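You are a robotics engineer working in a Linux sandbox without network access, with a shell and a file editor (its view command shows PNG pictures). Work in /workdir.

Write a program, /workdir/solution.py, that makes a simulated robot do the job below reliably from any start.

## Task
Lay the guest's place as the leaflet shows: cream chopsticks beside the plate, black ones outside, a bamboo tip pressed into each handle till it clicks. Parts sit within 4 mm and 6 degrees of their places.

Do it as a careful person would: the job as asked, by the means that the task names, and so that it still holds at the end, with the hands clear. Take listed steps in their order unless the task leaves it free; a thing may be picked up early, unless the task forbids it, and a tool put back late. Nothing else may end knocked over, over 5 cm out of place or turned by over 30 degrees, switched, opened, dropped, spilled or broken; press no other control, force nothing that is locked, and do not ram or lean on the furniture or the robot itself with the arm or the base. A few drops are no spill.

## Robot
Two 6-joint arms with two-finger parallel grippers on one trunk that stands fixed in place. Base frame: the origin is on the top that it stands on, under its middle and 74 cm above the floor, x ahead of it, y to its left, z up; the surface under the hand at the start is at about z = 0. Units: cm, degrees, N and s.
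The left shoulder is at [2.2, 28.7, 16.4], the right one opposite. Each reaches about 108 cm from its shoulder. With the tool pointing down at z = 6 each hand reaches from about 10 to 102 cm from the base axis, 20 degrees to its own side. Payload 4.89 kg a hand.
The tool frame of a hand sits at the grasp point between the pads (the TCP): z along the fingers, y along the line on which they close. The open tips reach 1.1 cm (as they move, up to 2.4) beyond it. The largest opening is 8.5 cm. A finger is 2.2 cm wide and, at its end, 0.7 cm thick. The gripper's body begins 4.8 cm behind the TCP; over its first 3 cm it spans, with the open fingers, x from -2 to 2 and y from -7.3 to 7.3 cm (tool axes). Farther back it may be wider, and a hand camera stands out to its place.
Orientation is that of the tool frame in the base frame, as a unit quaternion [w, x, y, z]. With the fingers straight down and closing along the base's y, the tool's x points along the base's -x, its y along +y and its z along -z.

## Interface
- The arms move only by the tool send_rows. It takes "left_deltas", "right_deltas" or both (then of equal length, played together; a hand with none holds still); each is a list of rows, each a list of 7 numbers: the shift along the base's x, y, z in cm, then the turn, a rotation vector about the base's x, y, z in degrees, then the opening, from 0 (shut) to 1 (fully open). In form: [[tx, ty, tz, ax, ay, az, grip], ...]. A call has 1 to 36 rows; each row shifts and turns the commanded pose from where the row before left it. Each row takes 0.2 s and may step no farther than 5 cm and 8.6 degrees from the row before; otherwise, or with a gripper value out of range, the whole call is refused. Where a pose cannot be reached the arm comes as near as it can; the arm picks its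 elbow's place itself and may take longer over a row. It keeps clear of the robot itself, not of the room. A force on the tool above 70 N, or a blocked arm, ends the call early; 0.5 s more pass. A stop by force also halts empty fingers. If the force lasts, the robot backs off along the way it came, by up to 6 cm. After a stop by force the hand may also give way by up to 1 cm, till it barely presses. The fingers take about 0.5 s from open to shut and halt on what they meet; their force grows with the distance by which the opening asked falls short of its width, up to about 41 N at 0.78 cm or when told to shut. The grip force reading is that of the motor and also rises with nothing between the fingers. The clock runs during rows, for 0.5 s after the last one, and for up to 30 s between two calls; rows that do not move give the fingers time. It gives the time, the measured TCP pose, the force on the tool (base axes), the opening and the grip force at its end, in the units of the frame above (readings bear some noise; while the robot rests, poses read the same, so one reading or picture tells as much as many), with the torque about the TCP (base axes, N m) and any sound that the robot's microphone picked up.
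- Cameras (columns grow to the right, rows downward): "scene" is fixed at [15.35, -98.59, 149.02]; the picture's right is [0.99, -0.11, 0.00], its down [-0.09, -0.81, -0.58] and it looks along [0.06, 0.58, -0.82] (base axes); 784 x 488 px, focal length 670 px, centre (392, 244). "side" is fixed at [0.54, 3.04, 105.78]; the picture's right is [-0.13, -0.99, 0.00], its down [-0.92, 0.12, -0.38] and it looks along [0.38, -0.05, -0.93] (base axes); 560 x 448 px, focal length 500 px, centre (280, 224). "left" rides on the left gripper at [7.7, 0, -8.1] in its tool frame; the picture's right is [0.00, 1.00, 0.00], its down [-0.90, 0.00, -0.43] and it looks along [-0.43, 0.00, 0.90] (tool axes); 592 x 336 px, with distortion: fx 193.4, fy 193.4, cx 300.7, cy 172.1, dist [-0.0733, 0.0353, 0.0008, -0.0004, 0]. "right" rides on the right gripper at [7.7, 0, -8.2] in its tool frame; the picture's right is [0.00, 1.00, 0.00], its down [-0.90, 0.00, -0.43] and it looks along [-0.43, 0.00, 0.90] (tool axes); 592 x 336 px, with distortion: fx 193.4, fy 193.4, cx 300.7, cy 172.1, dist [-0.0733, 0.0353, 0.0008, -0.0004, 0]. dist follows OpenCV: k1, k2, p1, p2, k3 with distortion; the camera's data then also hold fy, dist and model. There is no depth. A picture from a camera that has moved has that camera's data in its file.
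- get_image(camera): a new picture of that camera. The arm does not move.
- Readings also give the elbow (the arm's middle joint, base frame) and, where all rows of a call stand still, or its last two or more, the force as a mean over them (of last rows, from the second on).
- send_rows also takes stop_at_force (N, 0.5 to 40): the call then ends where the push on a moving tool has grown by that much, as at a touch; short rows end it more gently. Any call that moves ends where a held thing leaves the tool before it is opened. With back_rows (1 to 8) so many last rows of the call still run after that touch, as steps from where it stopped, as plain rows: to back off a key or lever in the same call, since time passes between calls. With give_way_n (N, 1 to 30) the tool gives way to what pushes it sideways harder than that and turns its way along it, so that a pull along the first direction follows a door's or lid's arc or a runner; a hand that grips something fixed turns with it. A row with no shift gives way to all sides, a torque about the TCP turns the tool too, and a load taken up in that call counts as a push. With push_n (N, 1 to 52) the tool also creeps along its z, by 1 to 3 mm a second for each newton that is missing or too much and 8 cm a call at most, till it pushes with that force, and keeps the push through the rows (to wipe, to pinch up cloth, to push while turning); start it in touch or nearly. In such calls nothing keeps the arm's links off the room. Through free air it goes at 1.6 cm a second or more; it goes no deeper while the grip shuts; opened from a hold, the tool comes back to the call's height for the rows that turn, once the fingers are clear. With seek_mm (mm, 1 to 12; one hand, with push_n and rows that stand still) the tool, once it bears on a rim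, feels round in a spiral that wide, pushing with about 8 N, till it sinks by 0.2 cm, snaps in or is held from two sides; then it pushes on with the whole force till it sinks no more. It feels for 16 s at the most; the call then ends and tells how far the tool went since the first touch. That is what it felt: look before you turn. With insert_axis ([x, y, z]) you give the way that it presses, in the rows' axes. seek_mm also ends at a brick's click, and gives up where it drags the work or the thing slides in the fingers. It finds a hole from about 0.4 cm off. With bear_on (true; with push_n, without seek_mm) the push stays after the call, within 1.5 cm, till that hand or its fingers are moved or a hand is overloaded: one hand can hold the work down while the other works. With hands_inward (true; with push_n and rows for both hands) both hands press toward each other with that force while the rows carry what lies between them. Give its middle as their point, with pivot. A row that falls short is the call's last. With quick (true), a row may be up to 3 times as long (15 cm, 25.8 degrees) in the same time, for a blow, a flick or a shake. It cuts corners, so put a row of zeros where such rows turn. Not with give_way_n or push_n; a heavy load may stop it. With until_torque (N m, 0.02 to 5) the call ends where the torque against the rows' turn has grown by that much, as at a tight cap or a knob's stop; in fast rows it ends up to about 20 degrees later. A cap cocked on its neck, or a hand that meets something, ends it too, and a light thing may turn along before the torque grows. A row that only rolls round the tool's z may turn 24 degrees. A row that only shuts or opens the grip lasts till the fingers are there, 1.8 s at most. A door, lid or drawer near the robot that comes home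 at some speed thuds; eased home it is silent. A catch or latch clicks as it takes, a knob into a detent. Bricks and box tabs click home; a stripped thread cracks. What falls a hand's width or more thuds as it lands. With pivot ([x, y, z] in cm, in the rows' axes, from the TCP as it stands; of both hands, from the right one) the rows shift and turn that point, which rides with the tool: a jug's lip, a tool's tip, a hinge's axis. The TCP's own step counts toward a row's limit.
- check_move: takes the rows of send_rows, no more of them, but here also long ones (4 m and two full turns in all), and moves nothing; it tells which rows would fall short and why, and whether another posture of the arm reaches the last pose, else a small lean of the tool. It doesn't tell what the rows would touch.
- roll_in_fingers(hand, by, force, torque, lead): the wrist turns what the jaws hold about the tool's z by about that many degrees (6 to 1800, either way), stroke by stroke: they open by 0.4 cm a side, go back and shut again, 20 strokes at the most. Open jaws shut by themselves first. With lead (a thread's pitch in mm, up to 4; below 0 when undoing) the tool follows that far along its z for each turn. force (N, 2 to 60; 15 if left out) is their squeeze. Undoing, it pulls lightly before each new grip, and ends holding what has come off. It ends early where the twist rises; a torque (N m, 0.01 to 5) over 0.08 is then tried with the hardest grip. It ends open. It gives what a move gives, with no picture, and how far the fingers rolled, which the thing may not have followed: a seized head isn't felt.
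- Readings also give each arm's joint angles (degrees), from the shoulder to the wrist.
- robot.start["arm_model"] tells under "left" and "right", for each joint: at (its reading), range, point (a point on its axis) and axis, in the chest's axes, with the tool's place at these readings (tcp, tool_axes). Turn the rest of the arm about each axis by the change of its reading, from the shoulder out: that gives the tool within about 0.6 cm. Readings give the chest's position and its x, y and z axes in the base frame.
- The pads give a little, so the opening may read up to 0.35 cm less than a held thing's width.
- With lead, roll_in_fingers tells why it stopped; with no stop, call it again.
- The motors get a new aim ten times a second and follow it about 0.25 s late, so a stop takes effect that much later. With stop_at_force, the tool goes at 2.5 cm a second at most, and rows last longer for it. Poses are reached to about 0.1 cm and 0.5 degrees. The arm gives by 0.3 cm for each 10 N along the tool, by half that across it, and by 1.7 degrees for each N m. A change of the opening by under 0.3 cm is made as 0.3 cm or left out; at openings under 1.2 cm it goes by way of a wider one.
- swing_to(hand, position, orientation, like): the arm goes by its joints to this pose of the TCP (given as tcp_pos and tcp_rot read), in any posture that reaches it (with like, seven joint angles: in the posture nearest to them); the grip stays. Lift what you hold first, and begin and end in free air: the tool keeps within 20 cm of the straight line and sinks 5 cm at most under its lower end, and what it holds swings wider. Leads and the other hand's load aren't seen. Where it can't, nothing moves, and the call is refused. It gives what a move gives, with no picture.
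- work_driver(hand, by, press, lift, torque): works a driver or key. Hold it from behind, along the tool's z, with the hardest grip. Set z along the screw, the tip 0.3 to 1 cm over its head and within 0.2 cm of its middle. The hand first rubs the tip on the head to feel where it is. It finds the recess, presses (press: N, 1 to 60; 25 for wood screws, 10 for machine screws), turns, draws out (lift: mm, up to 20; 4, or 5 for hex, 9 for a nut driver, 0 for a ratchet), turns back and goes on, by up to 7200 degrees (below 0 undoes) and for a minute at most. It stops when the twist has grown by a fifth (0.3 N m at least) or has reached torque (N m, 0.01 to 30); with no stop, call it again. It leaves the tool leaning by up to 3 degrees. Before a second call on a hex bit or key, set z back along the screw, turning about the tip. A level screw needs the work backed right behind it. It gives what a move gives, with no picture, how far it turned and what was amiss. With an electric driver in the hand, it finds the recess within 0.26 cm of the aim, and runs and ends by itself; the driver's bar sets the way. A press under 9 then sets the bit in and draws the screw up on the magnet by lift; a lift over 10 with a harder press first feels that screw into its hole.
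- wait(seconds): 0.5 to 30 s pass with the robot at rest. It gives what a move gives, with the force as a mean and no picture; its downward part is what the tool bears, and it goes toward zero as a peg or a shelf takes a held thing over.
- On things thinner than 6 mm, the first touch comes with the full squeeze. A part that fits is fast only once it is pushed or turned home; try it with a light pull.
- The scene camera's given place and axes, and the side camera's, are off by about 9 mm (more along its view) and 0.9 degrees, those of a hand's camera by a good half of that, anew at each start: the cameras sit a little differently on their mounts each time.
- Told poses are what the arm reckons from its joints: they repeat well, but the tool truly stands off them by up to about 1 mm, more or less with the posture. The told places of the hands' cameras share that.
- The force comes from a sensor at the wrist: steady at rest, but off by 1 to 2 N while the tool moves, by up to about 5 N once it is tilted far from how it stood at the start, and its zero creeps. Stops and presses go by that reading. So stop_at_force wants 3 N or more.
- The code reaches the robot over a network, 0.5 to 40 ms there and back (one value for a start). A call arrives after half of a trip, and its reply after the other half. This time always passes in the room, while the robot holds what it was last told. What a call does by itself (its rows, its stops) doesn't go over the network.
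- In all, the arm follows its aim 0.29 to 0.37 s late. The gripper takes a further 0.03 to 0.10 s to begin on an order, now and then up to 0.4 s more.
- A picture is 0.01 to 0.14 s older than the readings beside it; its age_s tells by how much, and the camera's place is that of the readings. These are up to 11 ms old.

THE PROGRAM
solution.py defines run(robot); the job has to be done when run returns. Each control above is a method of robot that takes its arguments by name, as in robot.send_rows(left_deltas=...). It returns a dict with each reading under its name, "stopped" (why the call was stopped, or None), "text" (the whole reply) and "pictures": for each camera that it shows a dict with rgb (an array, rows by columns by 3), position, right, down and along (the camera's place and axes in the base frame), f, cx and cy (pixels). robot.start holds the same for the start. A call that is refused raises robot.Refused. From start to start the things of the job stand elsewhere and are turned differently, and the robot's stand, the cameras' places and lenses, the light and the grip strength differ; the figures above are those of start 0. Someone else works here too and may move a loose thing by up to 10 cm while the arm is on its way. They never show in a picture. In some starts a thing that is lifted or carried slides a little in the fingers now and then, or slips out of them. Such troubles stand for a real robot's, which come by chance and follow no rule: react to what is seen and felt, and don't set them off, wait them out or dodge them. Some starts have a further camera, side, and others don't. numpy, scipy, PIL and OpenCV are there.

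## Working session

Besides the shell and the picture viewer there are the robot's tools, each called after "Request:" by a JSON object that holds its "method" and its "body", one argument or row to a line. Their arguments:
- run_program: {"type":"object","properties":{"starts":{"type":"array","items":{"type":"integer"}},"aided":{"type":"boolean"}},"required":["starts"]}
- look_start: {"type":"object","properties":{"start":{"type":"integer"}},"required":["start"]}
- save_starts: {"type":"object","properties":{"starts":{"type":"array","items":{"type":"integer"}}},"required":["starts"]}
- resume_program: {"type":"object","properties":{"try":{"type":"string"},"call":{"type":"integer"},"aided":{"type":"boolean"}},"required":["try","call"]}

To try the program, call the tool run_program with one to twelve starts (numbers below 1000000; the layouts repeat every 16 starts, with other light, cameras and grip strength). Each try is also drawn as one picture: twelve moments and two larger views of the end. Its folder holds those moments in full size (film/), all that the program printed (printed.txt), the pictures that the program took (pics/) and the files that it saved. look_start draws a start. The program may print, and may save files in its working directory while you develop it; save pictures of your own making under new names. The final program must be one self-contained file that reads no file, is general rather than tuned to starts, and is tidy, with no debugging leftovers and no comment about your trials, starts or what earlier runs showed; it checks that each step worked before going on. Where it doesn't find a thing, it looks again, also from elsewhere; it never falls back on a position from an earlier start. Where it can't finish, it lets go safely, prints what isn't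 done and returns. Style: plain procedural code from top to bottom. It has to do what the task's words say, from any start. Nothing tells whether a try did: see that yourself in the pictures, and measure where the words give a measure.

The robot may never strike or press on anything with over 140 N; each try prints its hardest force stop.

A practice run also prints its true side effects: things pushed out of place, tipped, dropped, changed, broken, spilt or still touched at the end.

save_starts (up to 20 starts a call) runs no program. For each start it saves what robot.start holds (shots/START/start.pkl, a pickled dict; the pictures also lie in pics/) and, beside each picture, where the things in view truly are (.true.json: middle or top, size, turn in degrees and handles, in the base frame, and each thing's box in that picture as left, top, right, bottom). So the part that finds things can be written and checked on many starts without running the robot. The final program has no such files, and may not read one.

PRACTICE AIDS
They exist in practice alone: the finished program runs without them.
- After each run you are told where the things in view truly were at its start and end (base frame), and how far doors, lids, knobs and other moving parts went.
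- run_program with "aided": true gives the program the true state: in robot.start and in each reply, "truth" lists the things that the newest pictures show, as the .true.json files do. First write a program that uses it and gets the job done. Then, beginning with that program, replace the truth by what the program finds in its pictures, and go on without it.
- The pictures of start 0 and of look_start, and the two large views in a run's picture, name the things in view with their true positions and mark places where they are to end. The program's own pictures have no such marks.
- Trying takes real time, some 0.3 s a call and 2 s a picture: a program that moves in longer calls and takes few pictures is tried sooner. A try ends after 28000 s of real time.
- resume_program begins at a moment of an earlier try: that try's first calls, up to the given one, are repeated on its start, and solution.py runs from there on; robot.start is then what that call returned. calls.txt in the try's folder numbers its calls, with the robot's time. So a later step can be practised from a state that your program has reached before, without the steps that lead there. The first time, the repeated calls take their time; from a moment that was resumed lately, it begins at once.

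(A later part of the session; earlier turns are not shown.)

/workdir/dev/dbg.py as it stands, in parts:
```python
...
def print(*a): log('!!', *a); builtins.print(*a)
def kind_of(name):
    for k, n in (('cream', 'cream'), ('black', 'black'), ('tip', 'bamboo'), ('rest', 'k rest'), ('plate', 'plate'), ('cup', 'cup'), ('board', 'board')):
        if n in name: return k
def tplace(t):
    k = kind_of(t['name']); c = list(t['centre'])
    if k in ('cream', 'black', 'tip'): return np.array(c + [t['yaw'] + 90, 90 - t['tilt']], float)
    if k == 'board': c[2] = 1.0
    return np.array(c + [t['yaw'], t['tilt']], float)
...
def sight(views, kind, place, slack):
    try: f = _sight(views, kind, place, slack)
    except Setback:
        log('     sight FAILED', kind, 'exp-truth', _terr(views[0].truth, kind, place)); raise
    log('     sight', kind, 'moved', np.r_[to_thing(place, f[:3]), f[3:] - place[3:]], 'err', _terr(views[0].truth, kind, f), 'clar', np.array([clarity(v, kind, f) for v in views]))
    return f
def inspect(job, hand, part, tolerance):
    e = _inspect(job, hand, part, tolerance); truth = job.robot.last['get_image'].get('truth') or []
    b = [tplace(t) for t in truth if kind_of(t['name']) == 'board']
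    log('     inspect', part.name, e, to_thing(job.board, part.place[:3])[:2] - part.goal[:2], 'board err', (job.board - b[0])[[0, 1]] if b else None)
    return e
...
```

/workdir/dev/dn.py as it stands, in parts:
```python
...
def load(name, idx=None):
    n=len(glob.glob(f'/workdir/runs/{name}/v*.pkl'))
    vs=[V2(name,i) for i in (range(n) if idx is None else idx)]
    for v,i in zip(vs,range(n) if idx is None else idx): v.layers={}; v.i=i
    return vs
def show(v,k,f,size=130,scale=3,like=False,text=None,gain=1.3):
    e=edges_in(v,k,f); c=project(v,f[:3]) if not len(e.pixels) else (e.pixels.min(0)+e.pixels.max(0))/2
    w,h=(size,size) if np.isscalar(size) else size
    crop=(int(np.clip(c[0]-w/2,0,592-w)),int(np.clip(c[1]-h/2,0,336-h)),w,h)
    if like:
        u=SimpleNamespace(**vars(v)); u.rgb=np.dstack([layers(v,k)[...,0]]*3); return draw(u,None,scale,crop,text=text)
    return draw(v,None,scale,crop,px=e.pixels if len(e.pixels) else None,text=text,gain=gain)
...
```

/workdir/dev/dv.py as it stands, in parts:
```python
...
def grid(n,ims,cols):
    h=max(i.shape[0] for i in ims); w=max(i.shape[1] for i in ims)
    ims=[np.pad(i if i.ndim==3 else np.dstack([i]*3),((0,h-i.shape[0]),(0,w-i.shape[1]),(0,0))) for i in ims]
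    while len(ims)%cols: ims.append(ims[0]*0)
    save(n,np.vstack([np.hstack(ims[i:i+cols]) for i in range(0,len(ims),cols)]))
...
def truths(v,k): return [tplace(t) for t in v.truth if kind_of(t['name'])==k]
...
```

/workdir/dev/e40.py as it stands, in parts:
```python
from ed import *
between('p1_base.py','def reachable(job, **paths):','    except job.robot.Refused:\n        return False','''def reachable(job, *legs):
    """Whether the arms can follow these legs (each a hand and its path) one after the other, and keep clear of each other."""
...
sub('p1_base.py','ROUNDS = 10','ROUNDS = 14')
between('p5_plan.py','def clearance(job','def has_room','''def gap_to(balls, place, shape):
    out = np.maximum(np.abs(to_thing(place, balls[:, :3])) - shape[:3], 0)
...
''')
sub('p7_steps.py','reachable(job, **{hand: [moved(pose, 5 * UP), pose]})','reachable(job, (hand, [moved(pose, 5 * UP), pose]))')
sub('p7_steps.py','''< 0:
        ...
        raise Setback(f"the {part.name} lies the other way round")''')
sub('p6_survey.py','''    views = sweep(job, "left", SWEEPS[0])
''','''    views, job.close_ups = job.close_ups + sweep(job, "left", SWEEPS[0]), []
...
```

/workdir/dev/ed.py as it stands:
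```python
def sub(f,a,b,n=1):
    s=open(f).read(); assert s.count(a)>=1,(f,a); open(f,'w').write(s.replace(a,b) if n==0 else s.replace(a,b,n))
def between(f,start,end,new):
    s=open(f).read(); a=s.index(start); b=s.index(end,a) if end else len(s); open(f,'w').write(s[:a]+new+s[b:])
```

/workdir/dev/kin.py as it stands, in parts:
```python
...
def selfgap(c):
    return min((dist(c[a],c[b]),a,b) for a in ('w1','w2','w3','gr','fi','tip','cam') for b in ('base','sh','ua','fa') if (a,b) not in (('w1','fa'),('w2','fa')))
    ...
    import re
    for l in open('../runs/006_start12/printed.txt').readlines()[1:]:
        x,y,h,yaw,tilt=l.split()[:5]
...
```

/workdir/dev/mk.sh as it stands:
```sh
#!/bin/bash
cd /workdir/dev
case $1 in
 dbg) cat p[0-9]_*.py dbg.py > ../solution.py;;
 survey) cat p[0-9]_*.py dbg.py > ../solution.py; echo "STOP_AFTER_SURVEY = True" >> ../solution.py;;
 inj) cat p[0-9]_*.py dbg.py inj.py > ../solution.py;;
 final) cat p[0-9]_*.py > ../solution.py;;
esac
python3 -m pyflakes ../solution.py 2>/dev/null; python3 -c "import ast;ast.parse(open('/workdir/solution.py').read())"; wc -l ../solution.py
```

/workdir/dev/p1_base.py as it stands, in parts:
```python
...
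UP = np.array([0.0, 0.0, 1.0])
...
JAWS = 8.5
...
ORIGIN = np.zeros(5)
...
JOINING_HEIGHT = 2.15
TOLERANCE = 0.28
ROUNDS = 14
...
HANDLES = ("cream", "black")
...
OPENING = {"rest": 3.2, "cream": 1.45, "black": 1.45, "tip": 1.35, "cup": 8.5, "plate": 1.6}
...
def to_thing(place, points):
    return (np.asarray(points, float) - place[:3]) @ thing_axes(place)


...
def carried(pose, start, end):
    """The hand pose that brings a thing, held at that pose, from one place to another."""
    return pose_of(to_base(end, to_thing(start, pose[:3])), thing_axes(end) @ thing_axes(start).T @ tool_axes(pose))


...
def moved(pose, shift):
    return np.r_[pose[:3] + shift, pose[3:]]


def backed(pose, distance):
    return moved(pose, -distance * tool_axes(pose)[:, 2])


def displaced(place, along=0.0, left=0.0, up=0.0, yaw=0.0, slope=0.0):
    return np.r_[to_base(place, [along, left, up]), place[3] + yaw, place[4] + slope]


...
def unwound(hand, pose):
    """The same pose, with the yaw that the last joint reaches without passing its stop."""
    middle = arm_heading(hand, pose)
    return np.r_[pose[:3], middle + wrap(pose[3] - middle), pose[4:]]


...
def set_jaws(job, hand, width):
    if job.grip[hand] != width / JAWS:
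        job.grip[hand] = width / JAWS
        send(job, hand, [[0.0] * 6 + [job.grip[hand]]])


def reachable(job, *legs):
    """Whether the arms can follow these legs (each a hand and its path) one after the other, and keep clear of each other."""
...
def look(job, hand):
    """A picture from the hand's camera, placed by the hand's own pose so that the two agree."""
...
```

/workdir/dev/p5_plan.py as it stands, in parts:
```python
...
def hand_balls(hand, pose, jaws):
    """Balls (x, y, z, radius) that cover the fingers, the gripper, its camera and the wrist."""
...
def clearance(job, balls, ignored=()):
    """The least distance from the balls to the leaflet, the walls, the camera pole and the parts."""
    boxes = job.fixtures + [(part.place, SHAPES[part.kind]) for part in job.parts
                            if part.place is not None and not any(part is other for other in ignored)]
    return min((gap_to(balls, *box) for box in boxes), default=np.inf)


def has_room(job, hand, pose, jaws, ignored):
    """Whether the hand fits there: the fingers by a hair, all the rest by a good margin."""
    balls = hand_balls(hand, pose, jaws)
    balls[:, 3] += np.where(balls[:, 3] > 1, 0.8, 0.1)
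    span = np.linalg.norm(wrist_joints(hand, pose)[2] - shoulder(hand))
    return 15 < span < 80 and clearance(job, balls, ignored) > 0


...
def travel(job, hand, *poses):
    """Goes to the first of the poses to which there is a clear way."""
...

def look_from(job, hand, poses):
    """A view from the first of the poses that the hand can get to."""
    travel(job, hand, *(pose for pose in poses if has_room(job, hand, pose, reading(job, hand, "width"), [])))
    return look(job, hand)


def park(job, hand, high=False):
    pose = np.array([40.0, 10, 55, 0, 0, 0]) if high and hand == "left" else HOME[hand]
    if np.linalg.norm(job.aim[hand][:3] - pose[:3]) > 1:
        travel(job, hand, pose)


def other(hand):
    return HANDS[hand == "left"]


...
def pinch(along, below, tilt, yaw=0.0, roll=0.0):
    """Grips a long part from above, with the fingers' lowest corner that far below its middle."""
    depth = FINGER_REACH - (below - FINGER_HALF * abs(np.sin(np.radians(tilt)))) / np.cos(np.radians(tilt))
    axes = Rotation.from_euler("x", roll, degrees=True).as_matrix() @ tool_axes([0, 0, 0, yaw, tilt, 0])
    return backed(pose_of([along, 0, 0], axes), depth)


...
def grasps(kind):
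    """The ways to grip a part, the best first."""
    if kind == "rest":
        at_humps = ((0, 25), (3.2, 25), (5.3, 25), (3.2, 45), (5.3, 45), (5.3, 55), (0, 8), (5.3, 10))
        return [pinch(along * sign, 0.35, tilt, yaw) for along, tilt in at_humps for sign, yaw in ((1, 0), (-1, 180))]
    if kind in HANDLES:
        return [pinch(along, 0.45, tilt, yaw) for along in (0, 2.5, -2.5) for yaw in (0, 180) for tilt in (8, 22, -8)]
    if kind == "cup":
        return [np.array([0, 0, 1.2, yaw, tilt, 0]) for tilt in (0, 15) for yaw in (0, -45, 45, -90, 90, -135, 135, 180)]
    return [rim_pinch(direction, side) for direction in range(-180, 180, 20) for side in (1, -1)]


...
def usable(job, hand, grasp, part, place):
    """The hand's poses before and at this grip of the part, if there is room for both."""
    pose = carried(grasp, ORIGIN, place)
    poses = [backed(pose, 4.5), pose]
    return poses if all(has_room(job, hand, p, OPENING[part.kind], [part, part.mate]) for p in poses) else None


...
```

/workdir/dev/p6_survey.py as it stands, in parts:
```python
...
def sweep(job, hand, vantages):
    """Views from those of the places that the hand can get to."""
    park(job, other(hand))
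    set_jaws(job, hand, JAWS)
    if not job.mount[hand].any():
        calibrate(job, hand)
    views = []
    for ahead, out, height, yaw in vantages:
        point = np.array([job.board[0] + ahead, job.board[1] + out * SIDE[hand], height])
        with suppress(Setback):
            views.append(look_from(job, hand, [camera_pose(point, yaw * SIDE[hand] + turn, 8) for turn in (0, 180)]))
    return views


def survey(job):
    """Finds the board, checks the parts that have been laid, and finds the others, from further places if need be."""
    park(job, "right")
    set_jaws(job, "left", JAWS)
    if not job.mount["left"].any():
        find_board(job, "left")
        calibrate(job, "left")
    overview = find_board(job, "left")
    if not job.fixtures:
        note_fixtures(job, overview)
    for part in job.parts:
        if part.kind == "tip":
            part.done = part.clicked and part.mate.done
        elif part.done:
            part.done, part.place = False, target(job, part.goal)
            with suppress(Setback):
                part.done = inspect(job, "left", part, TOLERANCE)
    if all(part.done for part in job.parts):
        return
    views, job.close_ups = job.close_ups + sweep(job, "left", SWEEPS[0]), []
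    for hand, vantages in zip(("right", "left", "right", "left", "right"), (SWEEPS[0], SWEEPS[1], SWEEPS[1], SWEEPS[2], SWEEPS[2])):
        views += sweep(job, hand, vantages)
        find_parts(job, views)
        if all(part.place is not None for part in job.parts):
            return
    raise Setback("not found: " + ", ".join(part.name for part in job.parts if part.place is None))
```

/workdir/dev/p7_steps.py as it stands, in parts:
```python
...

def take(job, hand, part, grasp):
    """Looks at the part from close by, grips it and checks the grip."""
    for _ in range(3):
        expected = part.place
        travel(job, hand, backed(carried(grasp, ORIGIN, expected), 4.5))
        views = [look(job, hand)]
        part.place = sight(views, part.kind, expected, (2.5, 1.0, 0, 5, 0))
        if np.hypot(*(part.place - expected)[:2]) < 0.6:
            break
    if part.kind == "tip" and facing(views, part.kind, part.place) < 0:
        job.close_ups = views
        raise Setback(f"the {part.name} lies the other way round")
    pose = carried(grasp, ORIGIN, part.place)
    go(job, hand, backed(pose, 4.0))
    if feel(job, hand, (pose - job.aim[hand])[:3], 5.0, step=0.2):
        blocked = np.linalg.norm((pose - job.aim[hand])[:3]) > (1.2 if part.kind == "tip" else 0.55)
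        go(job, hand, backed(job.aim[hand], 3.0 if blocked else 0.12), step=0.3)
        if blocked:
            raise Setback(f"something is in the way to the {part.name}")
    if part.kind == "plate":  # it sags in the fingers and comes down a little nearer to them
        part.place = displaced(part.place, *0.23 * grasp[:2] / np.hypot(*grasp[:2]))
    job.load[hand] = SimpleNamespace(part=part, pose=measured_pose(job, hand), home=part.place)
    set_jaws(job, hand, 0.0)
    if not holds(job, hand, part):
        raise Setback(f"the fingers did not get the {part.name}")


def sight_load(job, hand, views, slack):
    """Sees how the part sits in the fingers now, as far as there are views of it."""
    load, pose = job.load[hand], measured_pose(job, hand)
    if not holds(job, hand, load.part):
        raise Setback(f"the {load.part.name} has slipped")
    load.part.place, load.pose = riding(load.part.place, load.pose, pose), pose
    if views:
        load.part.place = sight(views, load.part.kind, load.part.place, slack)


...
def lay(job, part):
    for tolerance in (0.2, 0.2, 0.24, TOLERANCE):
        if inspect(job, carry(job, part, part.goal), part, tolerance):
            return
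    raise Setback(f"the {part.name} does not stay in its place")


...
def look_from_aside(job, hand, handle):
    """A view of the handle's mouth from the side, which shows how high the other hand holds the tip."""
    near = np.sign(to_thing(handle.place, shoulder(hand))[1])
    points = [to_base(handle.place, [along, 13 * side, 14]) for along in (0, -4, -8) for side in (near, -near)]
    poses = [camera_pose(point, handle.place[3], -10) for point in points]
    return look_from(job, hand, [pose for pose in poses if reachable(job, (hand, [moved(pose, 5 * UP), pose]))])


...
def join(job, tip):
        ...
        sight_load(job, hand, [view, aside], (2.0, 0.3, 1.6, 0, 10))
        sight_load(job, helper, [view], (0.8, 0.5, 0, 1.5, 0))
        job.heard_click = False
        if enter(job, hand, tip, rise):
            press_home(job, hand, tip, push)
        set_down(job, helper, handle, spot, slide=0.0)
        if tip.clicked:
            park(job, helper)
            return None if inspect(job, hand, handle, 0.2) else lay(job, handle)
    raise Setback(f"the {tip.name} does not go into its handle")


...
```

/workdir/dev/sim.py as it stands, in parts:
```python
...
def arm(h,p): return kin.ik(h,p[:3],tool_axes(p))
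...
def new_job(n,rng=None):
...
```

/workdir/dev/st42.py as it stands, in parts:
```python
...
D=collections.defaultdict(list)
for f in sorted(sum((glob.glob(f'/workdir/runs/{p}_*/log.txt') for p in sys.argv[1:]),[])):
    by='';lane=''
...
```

```bash
cd /workdir/dev; cat p3_things.py; cat dn.py | head -30; sed -n 20,40p dv.py
```

```text
# ---------------------------------------------------------------- the things

def layers(view, kind):
    """For each pixel, from 0 to 255, how much its colour is that of the kind of thing; then its colour."""
    if kind not in view.layers:
        red, green, blue = np.moveaxis(np.log((cv2.GaussianBlur(view.rgb, (0, 0), 0.6) + 8) / (view.grey + 8)), -1, 0)
        redness, blueness, spread, faint, full = COLOURS[kind]
        tint = np.hypot(red - green - redness, blue - green - blueness) / spread
        likeness = np.clip((green - faint) / (full - faint), 0, 1) / (1 + tint ** 4)
        if kind == "rest":  # its glaze flares white, where the board's flares pink
            likeness = np.maximum(likeness, np.clip((view.rgb.min(2) - 170) / 70, 0, 1) * (view.rgb[..., 1] > view.rgb[..., 0] - 10))
        view.layers[kind] = np.dstack([255 * likeness, view.rgb]).astype(np.uint8)
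    return view.layers[kind]


def outline(kind, eye):
    """A thing's edges as seen from the eye, in its own frame.

    Gives points, the edges' directions (anticlockwise round the thing) and weights: 1 where the thing's
    colour ends at a side, 3 where it does at an end, 0 on other edges.
    """
    length, width, height, radius = SHAPES[kind]
    edges = []
    for angle in range(0, 360, 8) if radius else ():
        bare = kind == "plate" or heading(angle) @ eye < radius + 0.15 * eye[2]
        edges += [(*(heading(angle) * r + height * UP), *heading(angle + 90), bare and r == RIMS[kind][0]) for r in RIMS[kind]]
    for side in () if radius else (-1, 1):
        forth, over = (-side, 0, 0), (0, side, 0)
        if kind == "tip":
            flank = side * np.array([eye[2], -eye[1]]) / np.hypot(eye[1], eye[2])
            shade = [0, 0.16 * abs(flank[1])]  # its dark underside makes it look higher from aside
            edges += [(x, *flank * np.interp(x, *TIP_RADII) + shade, *forth, 1) for x in np.arange(-4.0, 4.1, 0.3)]
            cap = np.array([side * (length - 0.2), 0, 0])
            across = np.cross(eye - cap, cap) / np.linalg.norm(np.cross(eye - cap, cap))
            out = np.cross(across, eye - cap) / np.linalg.norm(eye - cap)
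            edges += [(*cap + 0.2 * out + y * across, *across, 3) for y in (-0.03, -0.01, 0.01, 0.03)]
            continue
        if kind == "rest":
            sides = [(end * x, side * 1.07, z, *forth, 1) for end in (-1, 1) for x, z in REST_PROFILE]
            ends = [(side * 5.92, y, height, *over, 3) for y in (-0.6, 0.0, 0.6)]
            edges += [(side * x, y, height, *over, 0) for x in NOTCH_EDGES for y in (-0.6, 0.0, 0.6)]
        else:
            sides = [(x, side * 0.42, height, *forth, x < FERRULE) for x in [*np.arange(-7.8, 6.8, 0.65), *np.arange(7.0, 8.2, 0.22)]]
            ends = [(side * 8.2 + 0.02, y, height, *over, 3 * (side < 0)) for y in (-0.18, -0.06, 0.06, 0.18)]
            x, z, count = FERRULE_EDGES[kind]
            edges += [(x, side * y, z, 0, 1, 0, kind == "cream") for y in np.linspace(0.01, 0.25, count)]
        for top, face_shows in ((sides, side * eye[1] > width + 0.1 * eye[2]), (ends, side * eye[0] > length + 0.1 * eye[2])):
            edges += [(*edge[:6], 0) for edge in top] + [(*edge[:2], -height, *edge[3:]) for edge in top[::2]] if face_shows else top
    edges = np.array(edges, float)
    return edges[:, :3] - np.outer(edges[:, 2] > 0, ROUNDING[kind] * UP), edges[:, 3:6], edges[:, 6]


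def edges_in(view, kind, place):
    """The thing's edges in the view: their pixels, outward normals and weights, how far the pixels move
    for each unit of displacement, and the pixels to a centimetre there."""
    points, tangents, weights = outline(kind, to_thing(place, view.at))
    seen = in_sight(view, to_base(place, points)) & ~screened(view, to_base(place, points))
    points, tangents = points[seen], tangents[seen]
    pixels, normals = crossings(view, to_base(place, points), tangents @ thing_axes(place).T)
    rates = np.array([project(view, to_base(displaced(place, *step), points)) - pixels for step in 0.01 * np.eye(5)]) * 100
    return SimpleNamespace(pixels=pixels, normals=normals, weights=weights[seen], rates=rates, along=points[:, 0],
                           scale=view.focal[0] / np.linalg.norm(to_base(place, points) - view.at, axis=1))


def standing_out(view, kind, place, trials, width):
    """For each trial displacement, how clearly the thing's colour ends within the width of its outline, plus how
    strong the picture's edges are there (each from 0 to 1)."""
    edges = edges_in(view, kind, place)
    if len(edges.pixels) < 12:
        return np.zeros(len(trials))
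    pixels = edges.pixels + np.tensordot(trials, edges.rates, 1)
    outward = edges.normals * np.maximum(width * edges.scale, 1.0)[:, None]
    step = sample(layers(view, kind), pixels - outward) - sample(layers(view, kind), pixels + outward)
    contrast = np.abs(step[..., 1]) + np.abs(step[..., 2]) + np.abs(step[..., 3])
    contrast = np.average(contrast / (contrast + 60), 1, np.maximum(edges.weights, 1))
    return contrast + (np.average(step[..., 0] / 255, 1, edges.weights) if np.count_nonzero(edges.weights) > 7 else contrast / 2)


def match(views, kind, place, slack, effort=1.0):
    """The place, within the slack (along, left, up, yaw, slope), at which the thing stands out best in the views.
    Of two places that look alike, the nearer wins."""
    dice = np.random.default_rng(0)
    for count, share, width in ((2500 * np.count_nonzero(slack), 1.0, 0.2), (3000, 0.4, 0.12), (2000, 0.15, 0.06)):
        trials = dice.uniform(-1, 1, (int(count * effort), 5)) * slack * share
        trials[0] = 0
        scores = sum(standing_out(view, kind, place, trials, width) for view in views) - 0.05 * np.hypot(*trials[:, :2].T)
        place = displaced(place, *trials[scores.argmax()])
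    return place


def trace_edges(view, edges, reach):
    """How many pixels outside the outline the picture's edges lie, and how far each is to be trusted (0 to 1)."""
    slopes = ndimage.gaussian_filter1d(profiles(view.rgb, edges.pixels, edges.normals), 3.0, axis=1, order=1)
    offsets, strength = peaks(4 * np.linalg.norm(slopes, axis=2), reach)
    return offsets, np.sqrt(np.clip((strength - 1.5) / 6, 0, 1))


def refine(views, kind, place, slack):
    """Fits the place to the edges in the pictures, to a fraction of a pixel; the outline may look a little swollen or shrunk."""
    free = np.flatnonzero(slack)
    for reach in (2.0, 1.25):
        rates, offsets = [np.zeros((0, len(free) + 1))], [np.zeros(0)]
        for view in views:
            edges = edges_in(view, kind, place)
            if len(edges.pixels):
                found, trust = trace_edges(view, edges, reach)
                rates.append(np.c_[np.sum(edges.rates[free] * edges.normals, 2).T, edges.weights > 0] * trust[:, None])
                offsets.append(found * trust)
        rates, offsets = np.vstack(rates), np.concatenate(offsets)
        fit = least_squares(lambda step: np.r_[softened(rates @ step - offsets, 0.5), 0.3 * step / np.r_[slack[free], 0.5]],
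                            np.zeros(len(free) + 1))
        place = displaced(place, *np.clip(fit.x[:-1] @ np.eye(5)[free], -slack, slack))
    return place


def clarity(view, kind, place):
    """How clearly the thing shows there, by its colour and its edges: 0.6 to 1.5 if it does."""
    return standing_out(view, kind, place, np.zeros((1, 5)), 0.18)[0]


def fit_thing(views, kind, place, slack):
    """The thing's place, within about the slack (along, left, up, yaw, slope) of the given one."""
    slack = np.array(slack, float)
    if kind in RIMS:
        slack[1], slack[3:] = slack[0], 0
    return refine(views, kind, match(views, kind, place, slack), slack)
"""new data sets"""
from dv import *
def load(name, idx=None):
    n=len(glob.glob(f'/workdir/runs/{name}/v*.pkl'))
    vs=[V2(name,i) for i in (range(n) if idx is None else idx)]
    for v,i in zip(vs,range(n) if idx is None else idx): v.layers={}; v.i=i
    return vs
def show(v,k,f,size=130,scale=3,like=False,text=None,gain=1.3):
    e=edges_in(v,k,f); c=project(v,f[:3]) if not len(e.pixels) else (e.pixels.min(0)+e.pixels.max(0))/2
    w,h=(size,size) if np.isscalar(size) else size
    crop=(int(np.clip(c[0]-w/2,0,592-w)),int(np.clip(c[1]-h/2,0,336-h)),w,h)
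    if like:
        u=SimpleNamespace(**vars(v)); u.rgb=np.dstack([layers(v,k)[...,0]]*3); return draw(u,None,scale,crop,text=text)
    return draw(v,None,scale,crop,px=e.pixels if len(e.pixels) else None,text=text,gain=gain)
def alltruth(vs,k):
    out=[]
    for v in vs:
        for t in truths(v,k):
            if all(np.linalg.norm(t[:3]-o[:3])>0.5 for o in out): out.append(t)
    return sorted(out,key=lambda t:-t[1])
    return im
def grid(n,ims,cols):
    h=max(i.shape[0] for i in ims); w=max(i.shape[1] for i in ims)
    ims=[np.pad(i if i.ndim==3 else np.dstack([i]*3),((0,h-i.shape[0]),(0,w-i.shape[1]),(0,0))) for i in ims]
    while len(ims)%cols: ims.append(ims[0]*0)
    save(n,np.vstack([np.hstack(ims[i:i+cols]) for i in range(0,len(ims),cols)]))
def ortho(v,place,hx,hy,res,z=0):
    x,y=np.meshgrid(np.arange(-hx*res,hx*res+1)/res,np.arange(hy*res,-hy*res-1,-1)/res)
    P=to_base(np.asarray(place,float),np.stack([x,y,0*x+z],-1))
    px=project(v,P).astype(np.float32)
    return cv2.remap(v.rgb,px,None,cv2.INTER_CUBIC)
def ruled(im,hx,hy,res,gain=1.2):
    im=np.clip(im*gain,0,255).astype(np.uint8)
    for k in np.arange(-int(hx*2),int(hx*2)+1)/2:
        x=int(round((k+hx)*res)); cv2.line(im,(x,0),(x,10 if k%1 else 18),(0,255,255),1)
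        if k%1==0: cv2.putText(im,str(int(k)),(x+2,28),0,0.4,(0,255,255),1)
    for k in np.arange(-int(hy*2),int(hy*2)+1)/2:
        y=int(round((hy-k)*res)); cv2.line(im,(0,y),(10 if k%1 else 18,y),(0,255,255),1)
    return im
def old(r,n,mount=None):
    d=pickle.load(open(f'{rdir(r)}/{n}.pkl','rb'))
```

```bash
cd /workdir/dev; cat p2_board.py; grep -B1 "sight cream" ../runs/034_start*/log.txt | grep -A1 "inspect join" | grep -v "^--" | paste - - | sed 's/..\/runs\///g; s/\/log.txt//g' | awk '{print $1,$2,$3,$0}' | sed 's/call.*moved/ moved/' | cut -c1-190 | head -30
```

```text
def in_sight(view, points):
    """Which points fall in the part of the picture that the gripper leaves free."""
    column, row = np.moveaxis(project(view, points), -1, 0)
    local = (points - view.at) @ view.axes.T
    inside = (local[..., 2] > 4) & (np.abs(column - 296) < 288) & (np.abs(row - 154) < 146)
    aside = np.abs(column - project(view, view.tcp)[0])
    gap = 7.6 * view.jaws - 2
    return inside & ~((row > 192) & (aside > gap) & (aside < gap + 45 + 1.9 * np.maximum(row - 225, 0)))


def screened(view, points):
    """Which points the other hand hides."""
    rays, balls = points - view.at, view.screen[:, :3] - view.at
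    share = np.clip(rays @ balls.T / np.sum(rays ** 2, 1, keepdims=True), 0, 1)
    return np.any(np.linalg.norm(share[..., None] * rays[:, None] - balls, axis=2) < view.screen[:, 3] + 0.3, axis=1)


def crossings(view, points, tangents):
    """The pixels of points on lines, and the lines' normals in the picture (to their right, seen from above)."""
    pixels = project(view, points)
    along = project(view, points + 0.05 * tangents) - pixels
    return pixels, along[:, ::-1] * [-1, 1] / (np.linalg.norm(along, axis=1, keepdims=True) + 1e-9)


def profiles(image, pixels, normals):
    """Samples the image across lines, at the PROFILE steps."""
    across = pixels[:, None] + PROFILE[:, None] * normals[:, None]
    return np.mean([sample(image, across + k * normals[:, None, ::-1] * [-1, 1]) for k in (-1.5, -0.5, 0.5, 1.5)], 0)


def peaks(response, reach):
    """Where each profile's response peaks within the reach, and how high; zero if it only rises to an end."""
    near = np.abs(PROFILE) <= reach + 0.25
    response = response[:, near]
    best = response[:, 1:-1].argmax(1) + 1
    before, top, after = (response[np.arange(len(best)), best + k] for k in (-1, 0, 1))
    between = np.clip(0.5 * (before - after) / np.minimum(before - 2 * top + after, -1e-9), -1, 1)
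    return PROFILE[near][best] + between / 4, np.where((top >= before) & (top >= after), top, 0.0)


def softened(errors, scale):
    """The errors, with the large ones scaled down so that outliers do not pull a fit."""
    return np.sign(errors) * scale * np.sqrt(np.log1p((errors / scale) ** 2))


# ---------------------------------------------------------------- the board

def gold_lines(covered):
    """Points on the board's gold lines, with the lines' directions, but for those that parts cover."""
    lines = [([u, DASH_V, 0], [1, 0, 0]) for u in LANES if "cream" not in covered]
    for kind, (u, v), radius in (("plate", PLATE_SPOT, PLATE_RING), ("cup", CUP_SPOT, CUP_RING)):
        if kind not in covered:
            lines += [(heading(angle) * radius + [u, v, 0], heading(angle + 90)) for angle in np.arange(0, 360, 45 / radius)]
    boxes = [((0, 0), BORDER_HALF, 0.0)] + ([] if "rest" in covered else [(REST_SPOT, FRAME_HALF, FRAME_TOP)])
    for (u, v), (a, b), z in boxes:
        for side in (-1, 1):
            lines += [([u + t, v + side * b, z], [1, 0, 0]) for t in np.arange(0.7 - a, a - 0.6, 0.6)]
            lines += [([u + side * a, v + t, z], [0, 1, 0]) for t in np.arange(0.7 - b, b - 0.6, 0.6)]
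    return np.array(lines, float).transpose(1, 0, 2)


def trace_lines(view, board, lines, reach):
    """The line points that show in the view, with the pixels where they do and their normals."""
    points = to_base(board, lines[0])
    pixels, normals = crossings(view, points, lines[1] @ thing_axes(board).T)
    gold = profiles(view.rgb[..., 1] - view.rgb[..., 2], pixels, normals)
    offsets, strength = peaks(-ndimage.gaussian_filter1d(gold, 6.0, axis=1, order=2) * 36, reach)
    seen = in_sight(view, points)
    seen &= strength > max(1.5, 0.3 * np.percentile(strength[seen], 75) if seen.any() else 0)
    return lines[0][seen], (pixels + offsets[:, None] * normals)[seen], normals[seen]


def fit_board(views, board, mount, covered, free, reaches=(6, 3, 1.5)):
    """Fits the board's place and the camera's mount, as far as they are free, to the gold lines.

    Also gives how many of the lines' points agree.
    """
    lines, state = gold_lines(covered), np.r_[board, mount]

    def misfit(change):
        trial = state + change @ free
        errors = [np.sum((project(mounted(view, trial[5:]), to_base(trial[:5], points)) - pixels) * normals, 1)
                  for view, (points, pixels, normals) in zip(views, traces)]
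        return np.r_[softened(np.concatenate(errors), reach / 5), 0.3 * change]

    for reach in reaches:
        traces = [trace_lines(mounted(view, state[5:]), state[:5], lines, reach) for view in views]
        fit = least_squares(misfit, np.zeros(len(free)))
        state = state + fit.x @ free
    for view in views:
        mounted(view, state[5:])
    return state[:5], state[5:], int(np.sum(np.abs(fit.fun[:-len(free)]) < 0.35))
034_start0- [v044 right 034_start0-  [v044 right inspect join  moved [-0.31 -0.02 -0.   -0.65  0.  ] err [-0.1   0.06  0.03 -0.65  0.1 ] clar [1.33]
034_start0- [v045 right 034_start0-  [v045 right inspect join  moved [0.12 0.04 0.   0.07 0.  ] err [ 0.02  0.1   0.03 -0.58  0.1 ] clar [1.23 1.34]
034_start0- [v051 right 034_start0-  [v051 right inspect join  moved [-0.24  0.   -0.   -0.74  0.  ] err [ 0.03  0.01  0.02 -0.65  0.1 ] clar [1.32]
034_start0- [v052 right 034_start0-  [v052 right inspect join  moved [0.11 0.05 0.   0.13 0.  ] err [ 0.13  0.06  0.02 -0.53  0.1 ] clar [1.16 1.29]
034_start10- [v040 right 034_start10-  [v040 right inspect join  moved [-0.21 -0.08  0.   -0.6   0.  ] err [-0.02  0.11  0.03 -0.36  0.1 ] clar [1.2]
034_start10- [v050 right 034_start10-  [v050 right inspect join  moved [-0.26  0.01 -0.   -0.46  0.  ] err [-0.09  0.08  0.03 -0.4   0.1 ] clar [1.22]
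034_start10- [v051 right 034_start10-  [v051 right inspect join  moved [0.13 0.02 0.   0.06 0.  ] err [ 0.04  0.1   0.03 -0.34  0.1 ] clar [1.1 1.1]
034_start12- [v044 right 034_start12-  [v044 right inspect join  moved [-0.98  0.04 -0.   -0.67  0.  ] err [-0.16  0.04 -0.02 -0.62  0.1 ] clar [1.14]
034_start12- [v045 right 034_start12-  [v045 right inspect join  moved [ 0.01 -0.    0.    0.14  0.  ] err [-0.15  0.04 -0.02 -0.47  0.1 ] clar [1.13 1.13]
034_start12- [v054 right 034_start12-  [v054 right inspect join  moved [-0.46 -0.02 -0.   -0.63  0.  ] err [-0.38  0.13  0.03 -0.68  0.1 ] clar [1.09]
034_start12- [v055 right 034_start12-  [v055 right inspect join  moved [ 0.35 -0.01 -0.    0.17  0.  ] err [-0.04  0.12  0.03 -0.51  0.1 ] clar [0.95 1.31]
034_start14- [v052 right 034_start14-  [v052 right inspect join  moved [-0.19  0.05 -0.   -0.02  0.  ] err [-0.11 -0.01  0.03 -0.22  0.1 ] clar [1.43]
034_start14- [v058 right 034_start14-  [v058 right inspect join  moved [-0.31  0.02  0.    0.13  0.  ] err [-0.2   0.05  0.03  0.07  0.1 ] clar [1.22]
034_start14- [v059 right 034_start14-  [v059 right inspect join  moved [ 0.33  0.02  0.   -0.27  0.  ] err [ 0.13  0.07  0.03 -0.2   0.1 ] clar [1.3  1.46]
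034_start2- [v041 right 034_start2-  [v041 right inspect join  moved [-0.28 -0.07 -0.   -0.14  0.  ] err [-0.25 -0.04  0.04  0.09  0.1 ] clar [1.31]
034_start2- [v042 right 034_start2-  [v042 right inspect join  moved [0.3  0.07 0.   0.12 0.  ] err [0.05 0.03 0.04 0.22 0.1 ] clar [1.11 1.55]
034_start2- [v048 right 034_start2-  [v048 right inspect join  moved [-0.24 -0.11 -0.   -0.25  0.  ] err [-0.08  0.    0.03 -0.29  0.1 ] clar [1.34]
034_start2- [v049 right 034_start2-  [v049 right inspect join  moved [0.   0.06 0.   0.11 0.  ] err [-0.08  0.06  0.03 -0.18  0.1 ] clar [1.35 1.56]
034_start28- [v076 right 034_start28-  [v076 right inspect join  moved [-0.8   0.01  0.   -0.9   0.  ] err [-0.62 -0.04  0.03 -0.41  0.1 ] clar [1.16]
034_start28- [v077 right 034_start28-  [v077 right inspect join  moved [0.74 0.03 0.   0.15 0.  ] err [ 0.12 -0.01  0.03 -0.26  0.1 ] clar [1.01 1.44]
034_start28- [v083 right 034_start28-  [v083 right inspect join  moved [-0.83 -0.04 -0.   -0.82  0.  ] err [-0.7  -0.07  0.03 -1.05  0.1 ] clar [1.17]
034_start28- [v084 right 034_start28-  [v084 right inspect join  moved [0.8  0.03 0.   0.42 0.  ] err [ 0.1  -0.06  0.03 -0.63  0.1 ] clar [1.04 1.41]
034_start30- [v041 right 034_start30-  [v041 right inspect join  moved [-0.25 -0.04 -0.    0.42  0.  ] err [-0.11  0.06  0.03  0.27  0.1 ] clar [1.4]
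034_start30- [v042 right 034_start30-  [v042 right inspect join  moved [ 0.24  0.03 -0.   -0.23  0.  ] err [0.12 0.09 0.03 0.05 0.1 ] clar [1.42 1.51]
034_start30- [v048 right 034_start30-  [v048 right inspect join  moved [-0.26  0.18 -0.   -0.46  0.  ] err [-0.11  0.19 -0.07  0.34  0.1 ] clar [1.38]
034_start30- [v049 right 034_start30-  [v049 right inspect join  moved [ 0.32 -0.02 -0.   -0.19  0.  ] err [ 0.21  0.17 -0.07  0.15  0.1 ] clar [1.31 1.14]
034_start4- [v040 right 034_start4-  [v040 right inspect join  moved [-0.32 -0.15  0.   -0.78  0.  ] err [-0.28 -0.08  0.04 -0.65  0.1 ] clar [1.25]
034_start4- [v041 right 034_start4-  [v041 right inspect join  moved [ 0.04 -0.01 -0.    0.39  0.  ] err [-0.23 -0.09  0.04 -0.26  0.1 ] clar [1.24 1.52]
034_start4- [v054 right 034_start4-  [v054 right inspect join  moved [-0.29 -0.07  0.   -0.71  0.  ] err [-0.22 -0.03  0.03 -0.3   0.1 ] clar [1.32]
```

```bash
cd /workdir/dev; cat > t43.py <<'E'
from dn import *
ims=[]
for name,i in (('034_start28',76),('034_start28',77),('034_start28',83),('034_start12',54),('034_start14',24),('034_start14',25)):
    v=load(name,[i])[0]; print(name,i,v.by,v.hand,v.jaws,v.pose)
    ts=[t for t in truths(v,'cream')]
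    p=[q for q in v.parts if q[1]=='cream' and q[2] is not None]
    t=min(ts,key=lambda t:np.linalg.norm(t[:2]-v.board[:2]))
    ims.append(show(v,'cream',t,(110,210),3,text=f'{name[4:]}/{i}'))
grid('t43',ims,6)
E
python3 t43.py
```

```text
034_start28 76 ['inspect', 'join'] right 0.0 [33.3  -0.34 13.13 -0.45 14.93  0.06]
034_start28 77 ['inspect', 'join'] right 0.0 [ 27.79  -0.31  13.15 180.02  14.93   0.12]
034_start28 83 ['inspect', 'join'] right 0.0 [33.23 -2.92 13.15 -0.09 15.17  0.22]
034_start12 54 ['inspect', 'join'] right 0.0 [33.19 -2.81 13.14 -0.93 15.06 -0.01]
034_start14 24 ['set_down', 'carry', 'lay'] right 0.89 [ 32.9    2.48   6.13 175.53   4.13   0.07]
034_start14 25 ['inspect', 'lay'] right 1.49 [ 29.71   2.61  13.19 175.73  15.06   0.01]
```

View /workdir/view/t43.png

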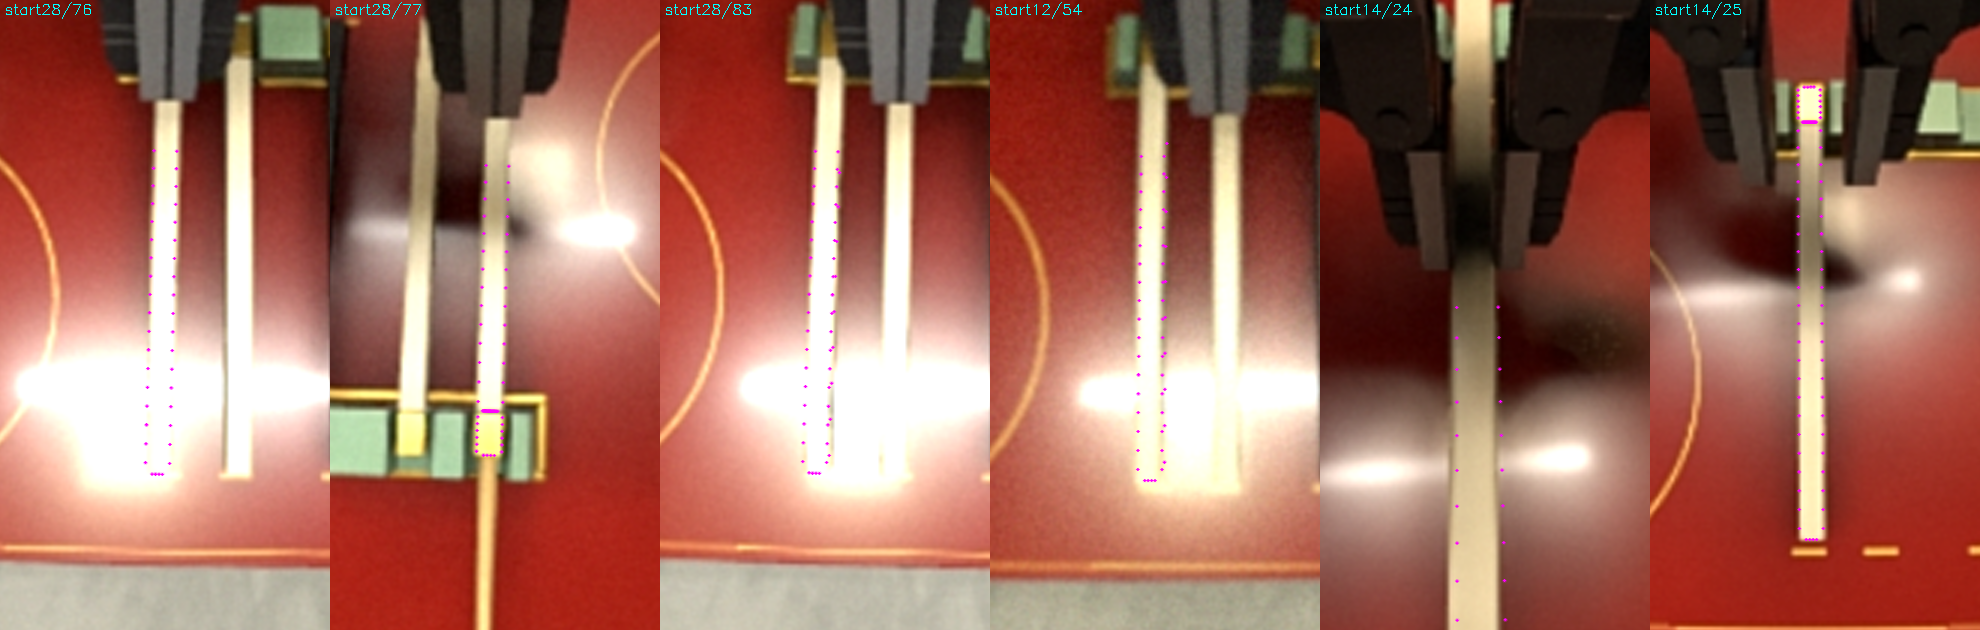

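```bash
cd /workdir/dev; cat > t44.py <<'E'
from sim import *
job=new_job(12); p=job.parts[0]; p.place=np.array([19.75,43.68,1.4,89,0])
for along in (3.2,4.4,5.3):
  for tilt in (15,20,25,28,31,34,37,40,45):
    g=pinch(-along,0.35,tilt,180); pose=carried(g,ORIGIN,p.place); out=[]
    for q in (pose,backed(pose,4.5)):
        b=hand_balls('right',q,3.2); out.append(clearance(job,b[b[:,3]>1],[p])); out.append(clearance(job,b[b[:,3]<=1],[p]))
    r=arm('right',unwound('right',pose)); o=arm('left',np.array([40.0,10,55,0,0,0]))
    print(along,tilt,np.array(out),bool(usable(job,'right',g,p,p.place)),r and (np.round(kin.selfgap(r[1])[0],1),kin.selfgap(r[1])[1:],np.round(kin.gap(r[1],o[1])[0],1)))
E
python3 t44.py
```

```text
3.2 15 [2.4  3.73 3.79 3.14] True (np.float64(8.3), ('w3', 'fa'), np.float64(1.5))
3.2 20 [1.9  3.51 3.27 2.67] True (np.float64(8.3), ('w3', 'fa'), np.float64(1.8))
3.2 25 [1.39 3.29 2.76 2.19] True (np.float64(8.3), ('w3', 'fa'), np.float64(2.1))
3.2 28 [1.07 3.15 2.46 1.91] True (np.float64(8.2), ('w3', 'fa'), np.float64(2.3))
3.2 31 [0.76 3.01 2.16 1.62] False (np.float64(8.2), ('w3', 'fa'), np.float64(2.5))
3.2 34 [0.44 2.88 1.88 1.33] False (np.float64(8.2), ('w3', 'fa'), np.float64(2.7))
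3.2 37 [0.11 2.73 1.61 1.05] False (np.float64(8.1), ('w3', 'fa'), np.float64(2.9))
3.2 40 [-0.22  2.59  1.34  0.78] False (np.float64(8.1), ('w3', 'fa'), np.float64(3.2))
3.2 45 [-0.77  2.35  0.92  0.3 ] False (np.float64(7.8), ('w3', 'fa'), np.float64(3.6))
4.4 15 [1.35 2.62 3.14 2.15] True (np.float64(8.3), ('w3', 'fa'), np.float64(2.0))
4.4 20 [0.89 2.41 2.74 1.71] True (np.float64(8.3), ('w3', 'fa'), np.float64(2.3))
4.4 25 [0.43 2.2  2.37 1.27] False (np.float64(8.3), ('w3', 'fa'), np.float64(2.7))
4.4 28 [0.15 2.06 2.16 1.01] False (np.float64(8.2), ('w3', 'fa'), np.float64(2.9))
4.4 31 [-0.12  1.93  1.96  0.74] False (np.float64(8.2), ('w3', 'fa'), np.float64(3.1))
4.4 34 [-0.38  1.8   1.77  0.48] False (np.float64(8.2), ('w3', 'fa'), np.float64(3.4))
4.4 37 [-0.63  1.67  1.56  0.22] False (np.float64(8.1), ('w3', 'fa'), np.float64(3.7))
4.4 40 [-0.82  1.53  1.34 -0.03] False (np.float64(8.0), ('w3', 'fa'), np.float64(3.9))
4.4 45 [-1.11  1.3   0.92 -0.42] False (np.float64(7.8), ('w3', 'fa'), np.float64(4.4))
5.3 15 [0.66 1.82 2.8  1.49] False (np.float64(8.3), ('w3', 'fa'), np.float64(2.4))
5.3 20 [0.27 1.62 2.52 1.11] False (np.float64(8.3), ('w3', 'fa'), np.float64(2.8))
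5.3 25 [-0.08  1.41  2.27  0.73] False (np.float64(8.2), ('w3', 'fa'), np.float64(3.2))
5.3 28 [-0.27  1.28  2.12  0.5 ] False (np.float64(8.2), ('w3', 'fa'), np.float64(3.4))
5.3 31 [-0.41  1.16  1.96  0.29] False (np.float64(8.2), ('w3', 'fa'), np.float64(3.7))
5.3 34 [-0.54  1.03  1.77  0.07] False (np.float64(8.2), ('w3', 'fa'), np.float64(4.0))
5.3 37 [-0.67  0.91  1.56 -0.13] False (np.float64(8.1), ('w3', 'fa'), np.float64(4.2))
5.3 40 [-0.82  0.78  1.34 -0.33] False (np.float64(8.0), ('w3', 'fa'), np.float64(4.5))
5.3 45 [-1.11  0.57  0.92 -0.64] False (np.float64(7.7), ('w3', 'fa'), np.float64(5.0))
```

```bash
cd /workdir/dev; cat > e45.py <<'E'
from ed import *
sub('p5_plan.py','((0, 25), (3.2, 25), (5.3, 25), (3.2, 45), (5.3, 45), (5.3, 55), (0, 8), (5.3, 10))','((0, 25), (3.2, 25), (3.2, 29), (5.3, 25), (3.2, 45), (5.3, 45), (5.3, 55), (0, 8))')
between('p5_plan.py','def look_from(','def park','''def look_from(job, hand, poses, jaws=JAWS):
    """A view from the first of the poses that the hand can get to, with its fingers opened out of the way."""
    travel(job, hand, *(pose for pose in poses if has_room(job, hand, pose, jaws, [])))
    set_jaws(job, hand, jaws)
    return look(job, hand)


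''')
sub('p7_steps.py','reachable(job, (hand, [moved(pose, 5 * UP), pose]))])','reachable(job, (hand, [moved(pose, 5 * UP), pose]))], OPENING[handle.kind])')
sub('p6_survey.py','''    park(job, other(hand))
    set_jaws(job, hand, JAWS)
''','''    park(job, other(hand))
''')
sub('p6_survey.py','''    park(job, "right")
    set_jaws(job, "left", JAWS)
''','''    park(job, "right")
''')
sub('p7_steps.py','''def take(job, hand, part, grasp):''','''def sight_closely(views, part, slack):
    """Notes where the part is. From so close, fingers and glare hide a handle's ends too much to show a small shift along it."""
    place = sight(views, part.kind, part.place, slack)
    shift = to_thing(part.place, place[:3])[0]
    part.place = displaced(place, -shift) if part.kind in HANDLES and abs(shift) < 0.45 else place


def take(job, hand, part, grasp):''')
sub('p7_steps.py','''        part.place = sight(views, part.kind, expected, (2.5, 1.0, 0, 5, 0))
''','''        sight_closely(views, part, (2.5, 1.0, 0, 5, 0))
''')
sub('p7_steps.py','''        load.part.place = sight(views, load.part.kind, load.part.place, slack)
''','''        sight_closely(views, load.part, slack)
''')
sub('p7_steps.py','(0.2, 0.2, 0.24, TOLERANCE)','(0.17, 0.17, 0.21, TOLERANCE)')
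sub('p7_steps.py','inspect(job, hand, handle, 0.2)','inspect(job, hand, handle, 0.17)')
sub('p1_base.py','TOLERANCE = 0.28','TOLERANCE = 0.26')
sub('dbg.py',"""'board err', (job.board - b[0])[[0, 1]] if b else None)""","""'board err', (job.board - b[0])[[0, 1]] if b else None,
        'true', b and min((to_thing(np.r_[b[0][:3], job.board[3], 0], tplace(t)[:3])[:2] - part.goal[:2] for t in truth if kind_of(t['name']) == part.kind), key=np.linalg.norm, default=None))""")
E
python3 e45.py; grep -n "look_from_aside" -A6 p7_steps.py | head -9; python3 sim.py 0 1 7 12 14
```

```text
122:def look_from_aside(job, hand, handle):
123-    """A view of the handle's mouth from the side, which shows how high the other hand holds the tip."""
124-    near = np.sign(to_thing(handle.place, shoulder(hand))[1])
125-    points = [to_base(handle.place, [along, 13 * side, 14]) for along in (0, -4, -8) for side in (near, -near)]
126-    poses = [camera_pose(point, handle.place[3], -10) for point in points]
127-    return look_from(job, hand, [pose for pose in poses if reachable(job, (hand, [moved(pose, 5 * UP), pose]))], OPENING[handle.kind])
128-
--
178:        aside = look_from_aside(job, helper, handle)
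0 h4: rR0 cR0 cR0 bR0 bR0 tR0/-8 tR0/-8 tR0/-8 tR0/-8 cL0 pL16 []
1 h77: rR0 cR0 cR0 bR0 bR0 tL0/-8 tL0/-8 tL2/-8 tL2/-8 cL0 pL17 []
7 h-101: rR0 cR0 cR0 bR0 bR0 tR0/-8 tR0/-8 tR0/-8 tR2/-8 cL0 pL16 []
12 h0: rR0 cR0 cR0 bR0 bR0 tR0/-8 tR0/-8 tR0/-8 tR0/-8 cL8 pL18 []
14 h176: rR0 cR0 cR0 bR0 bR0 tR2/-8 tR1/-8 tR1/-8 tR3/-8 cL0 pL17 []
```

```bash
cd /workdir/dev; ./mk.sh dbg
```

```text
1406 ../solution.py
```

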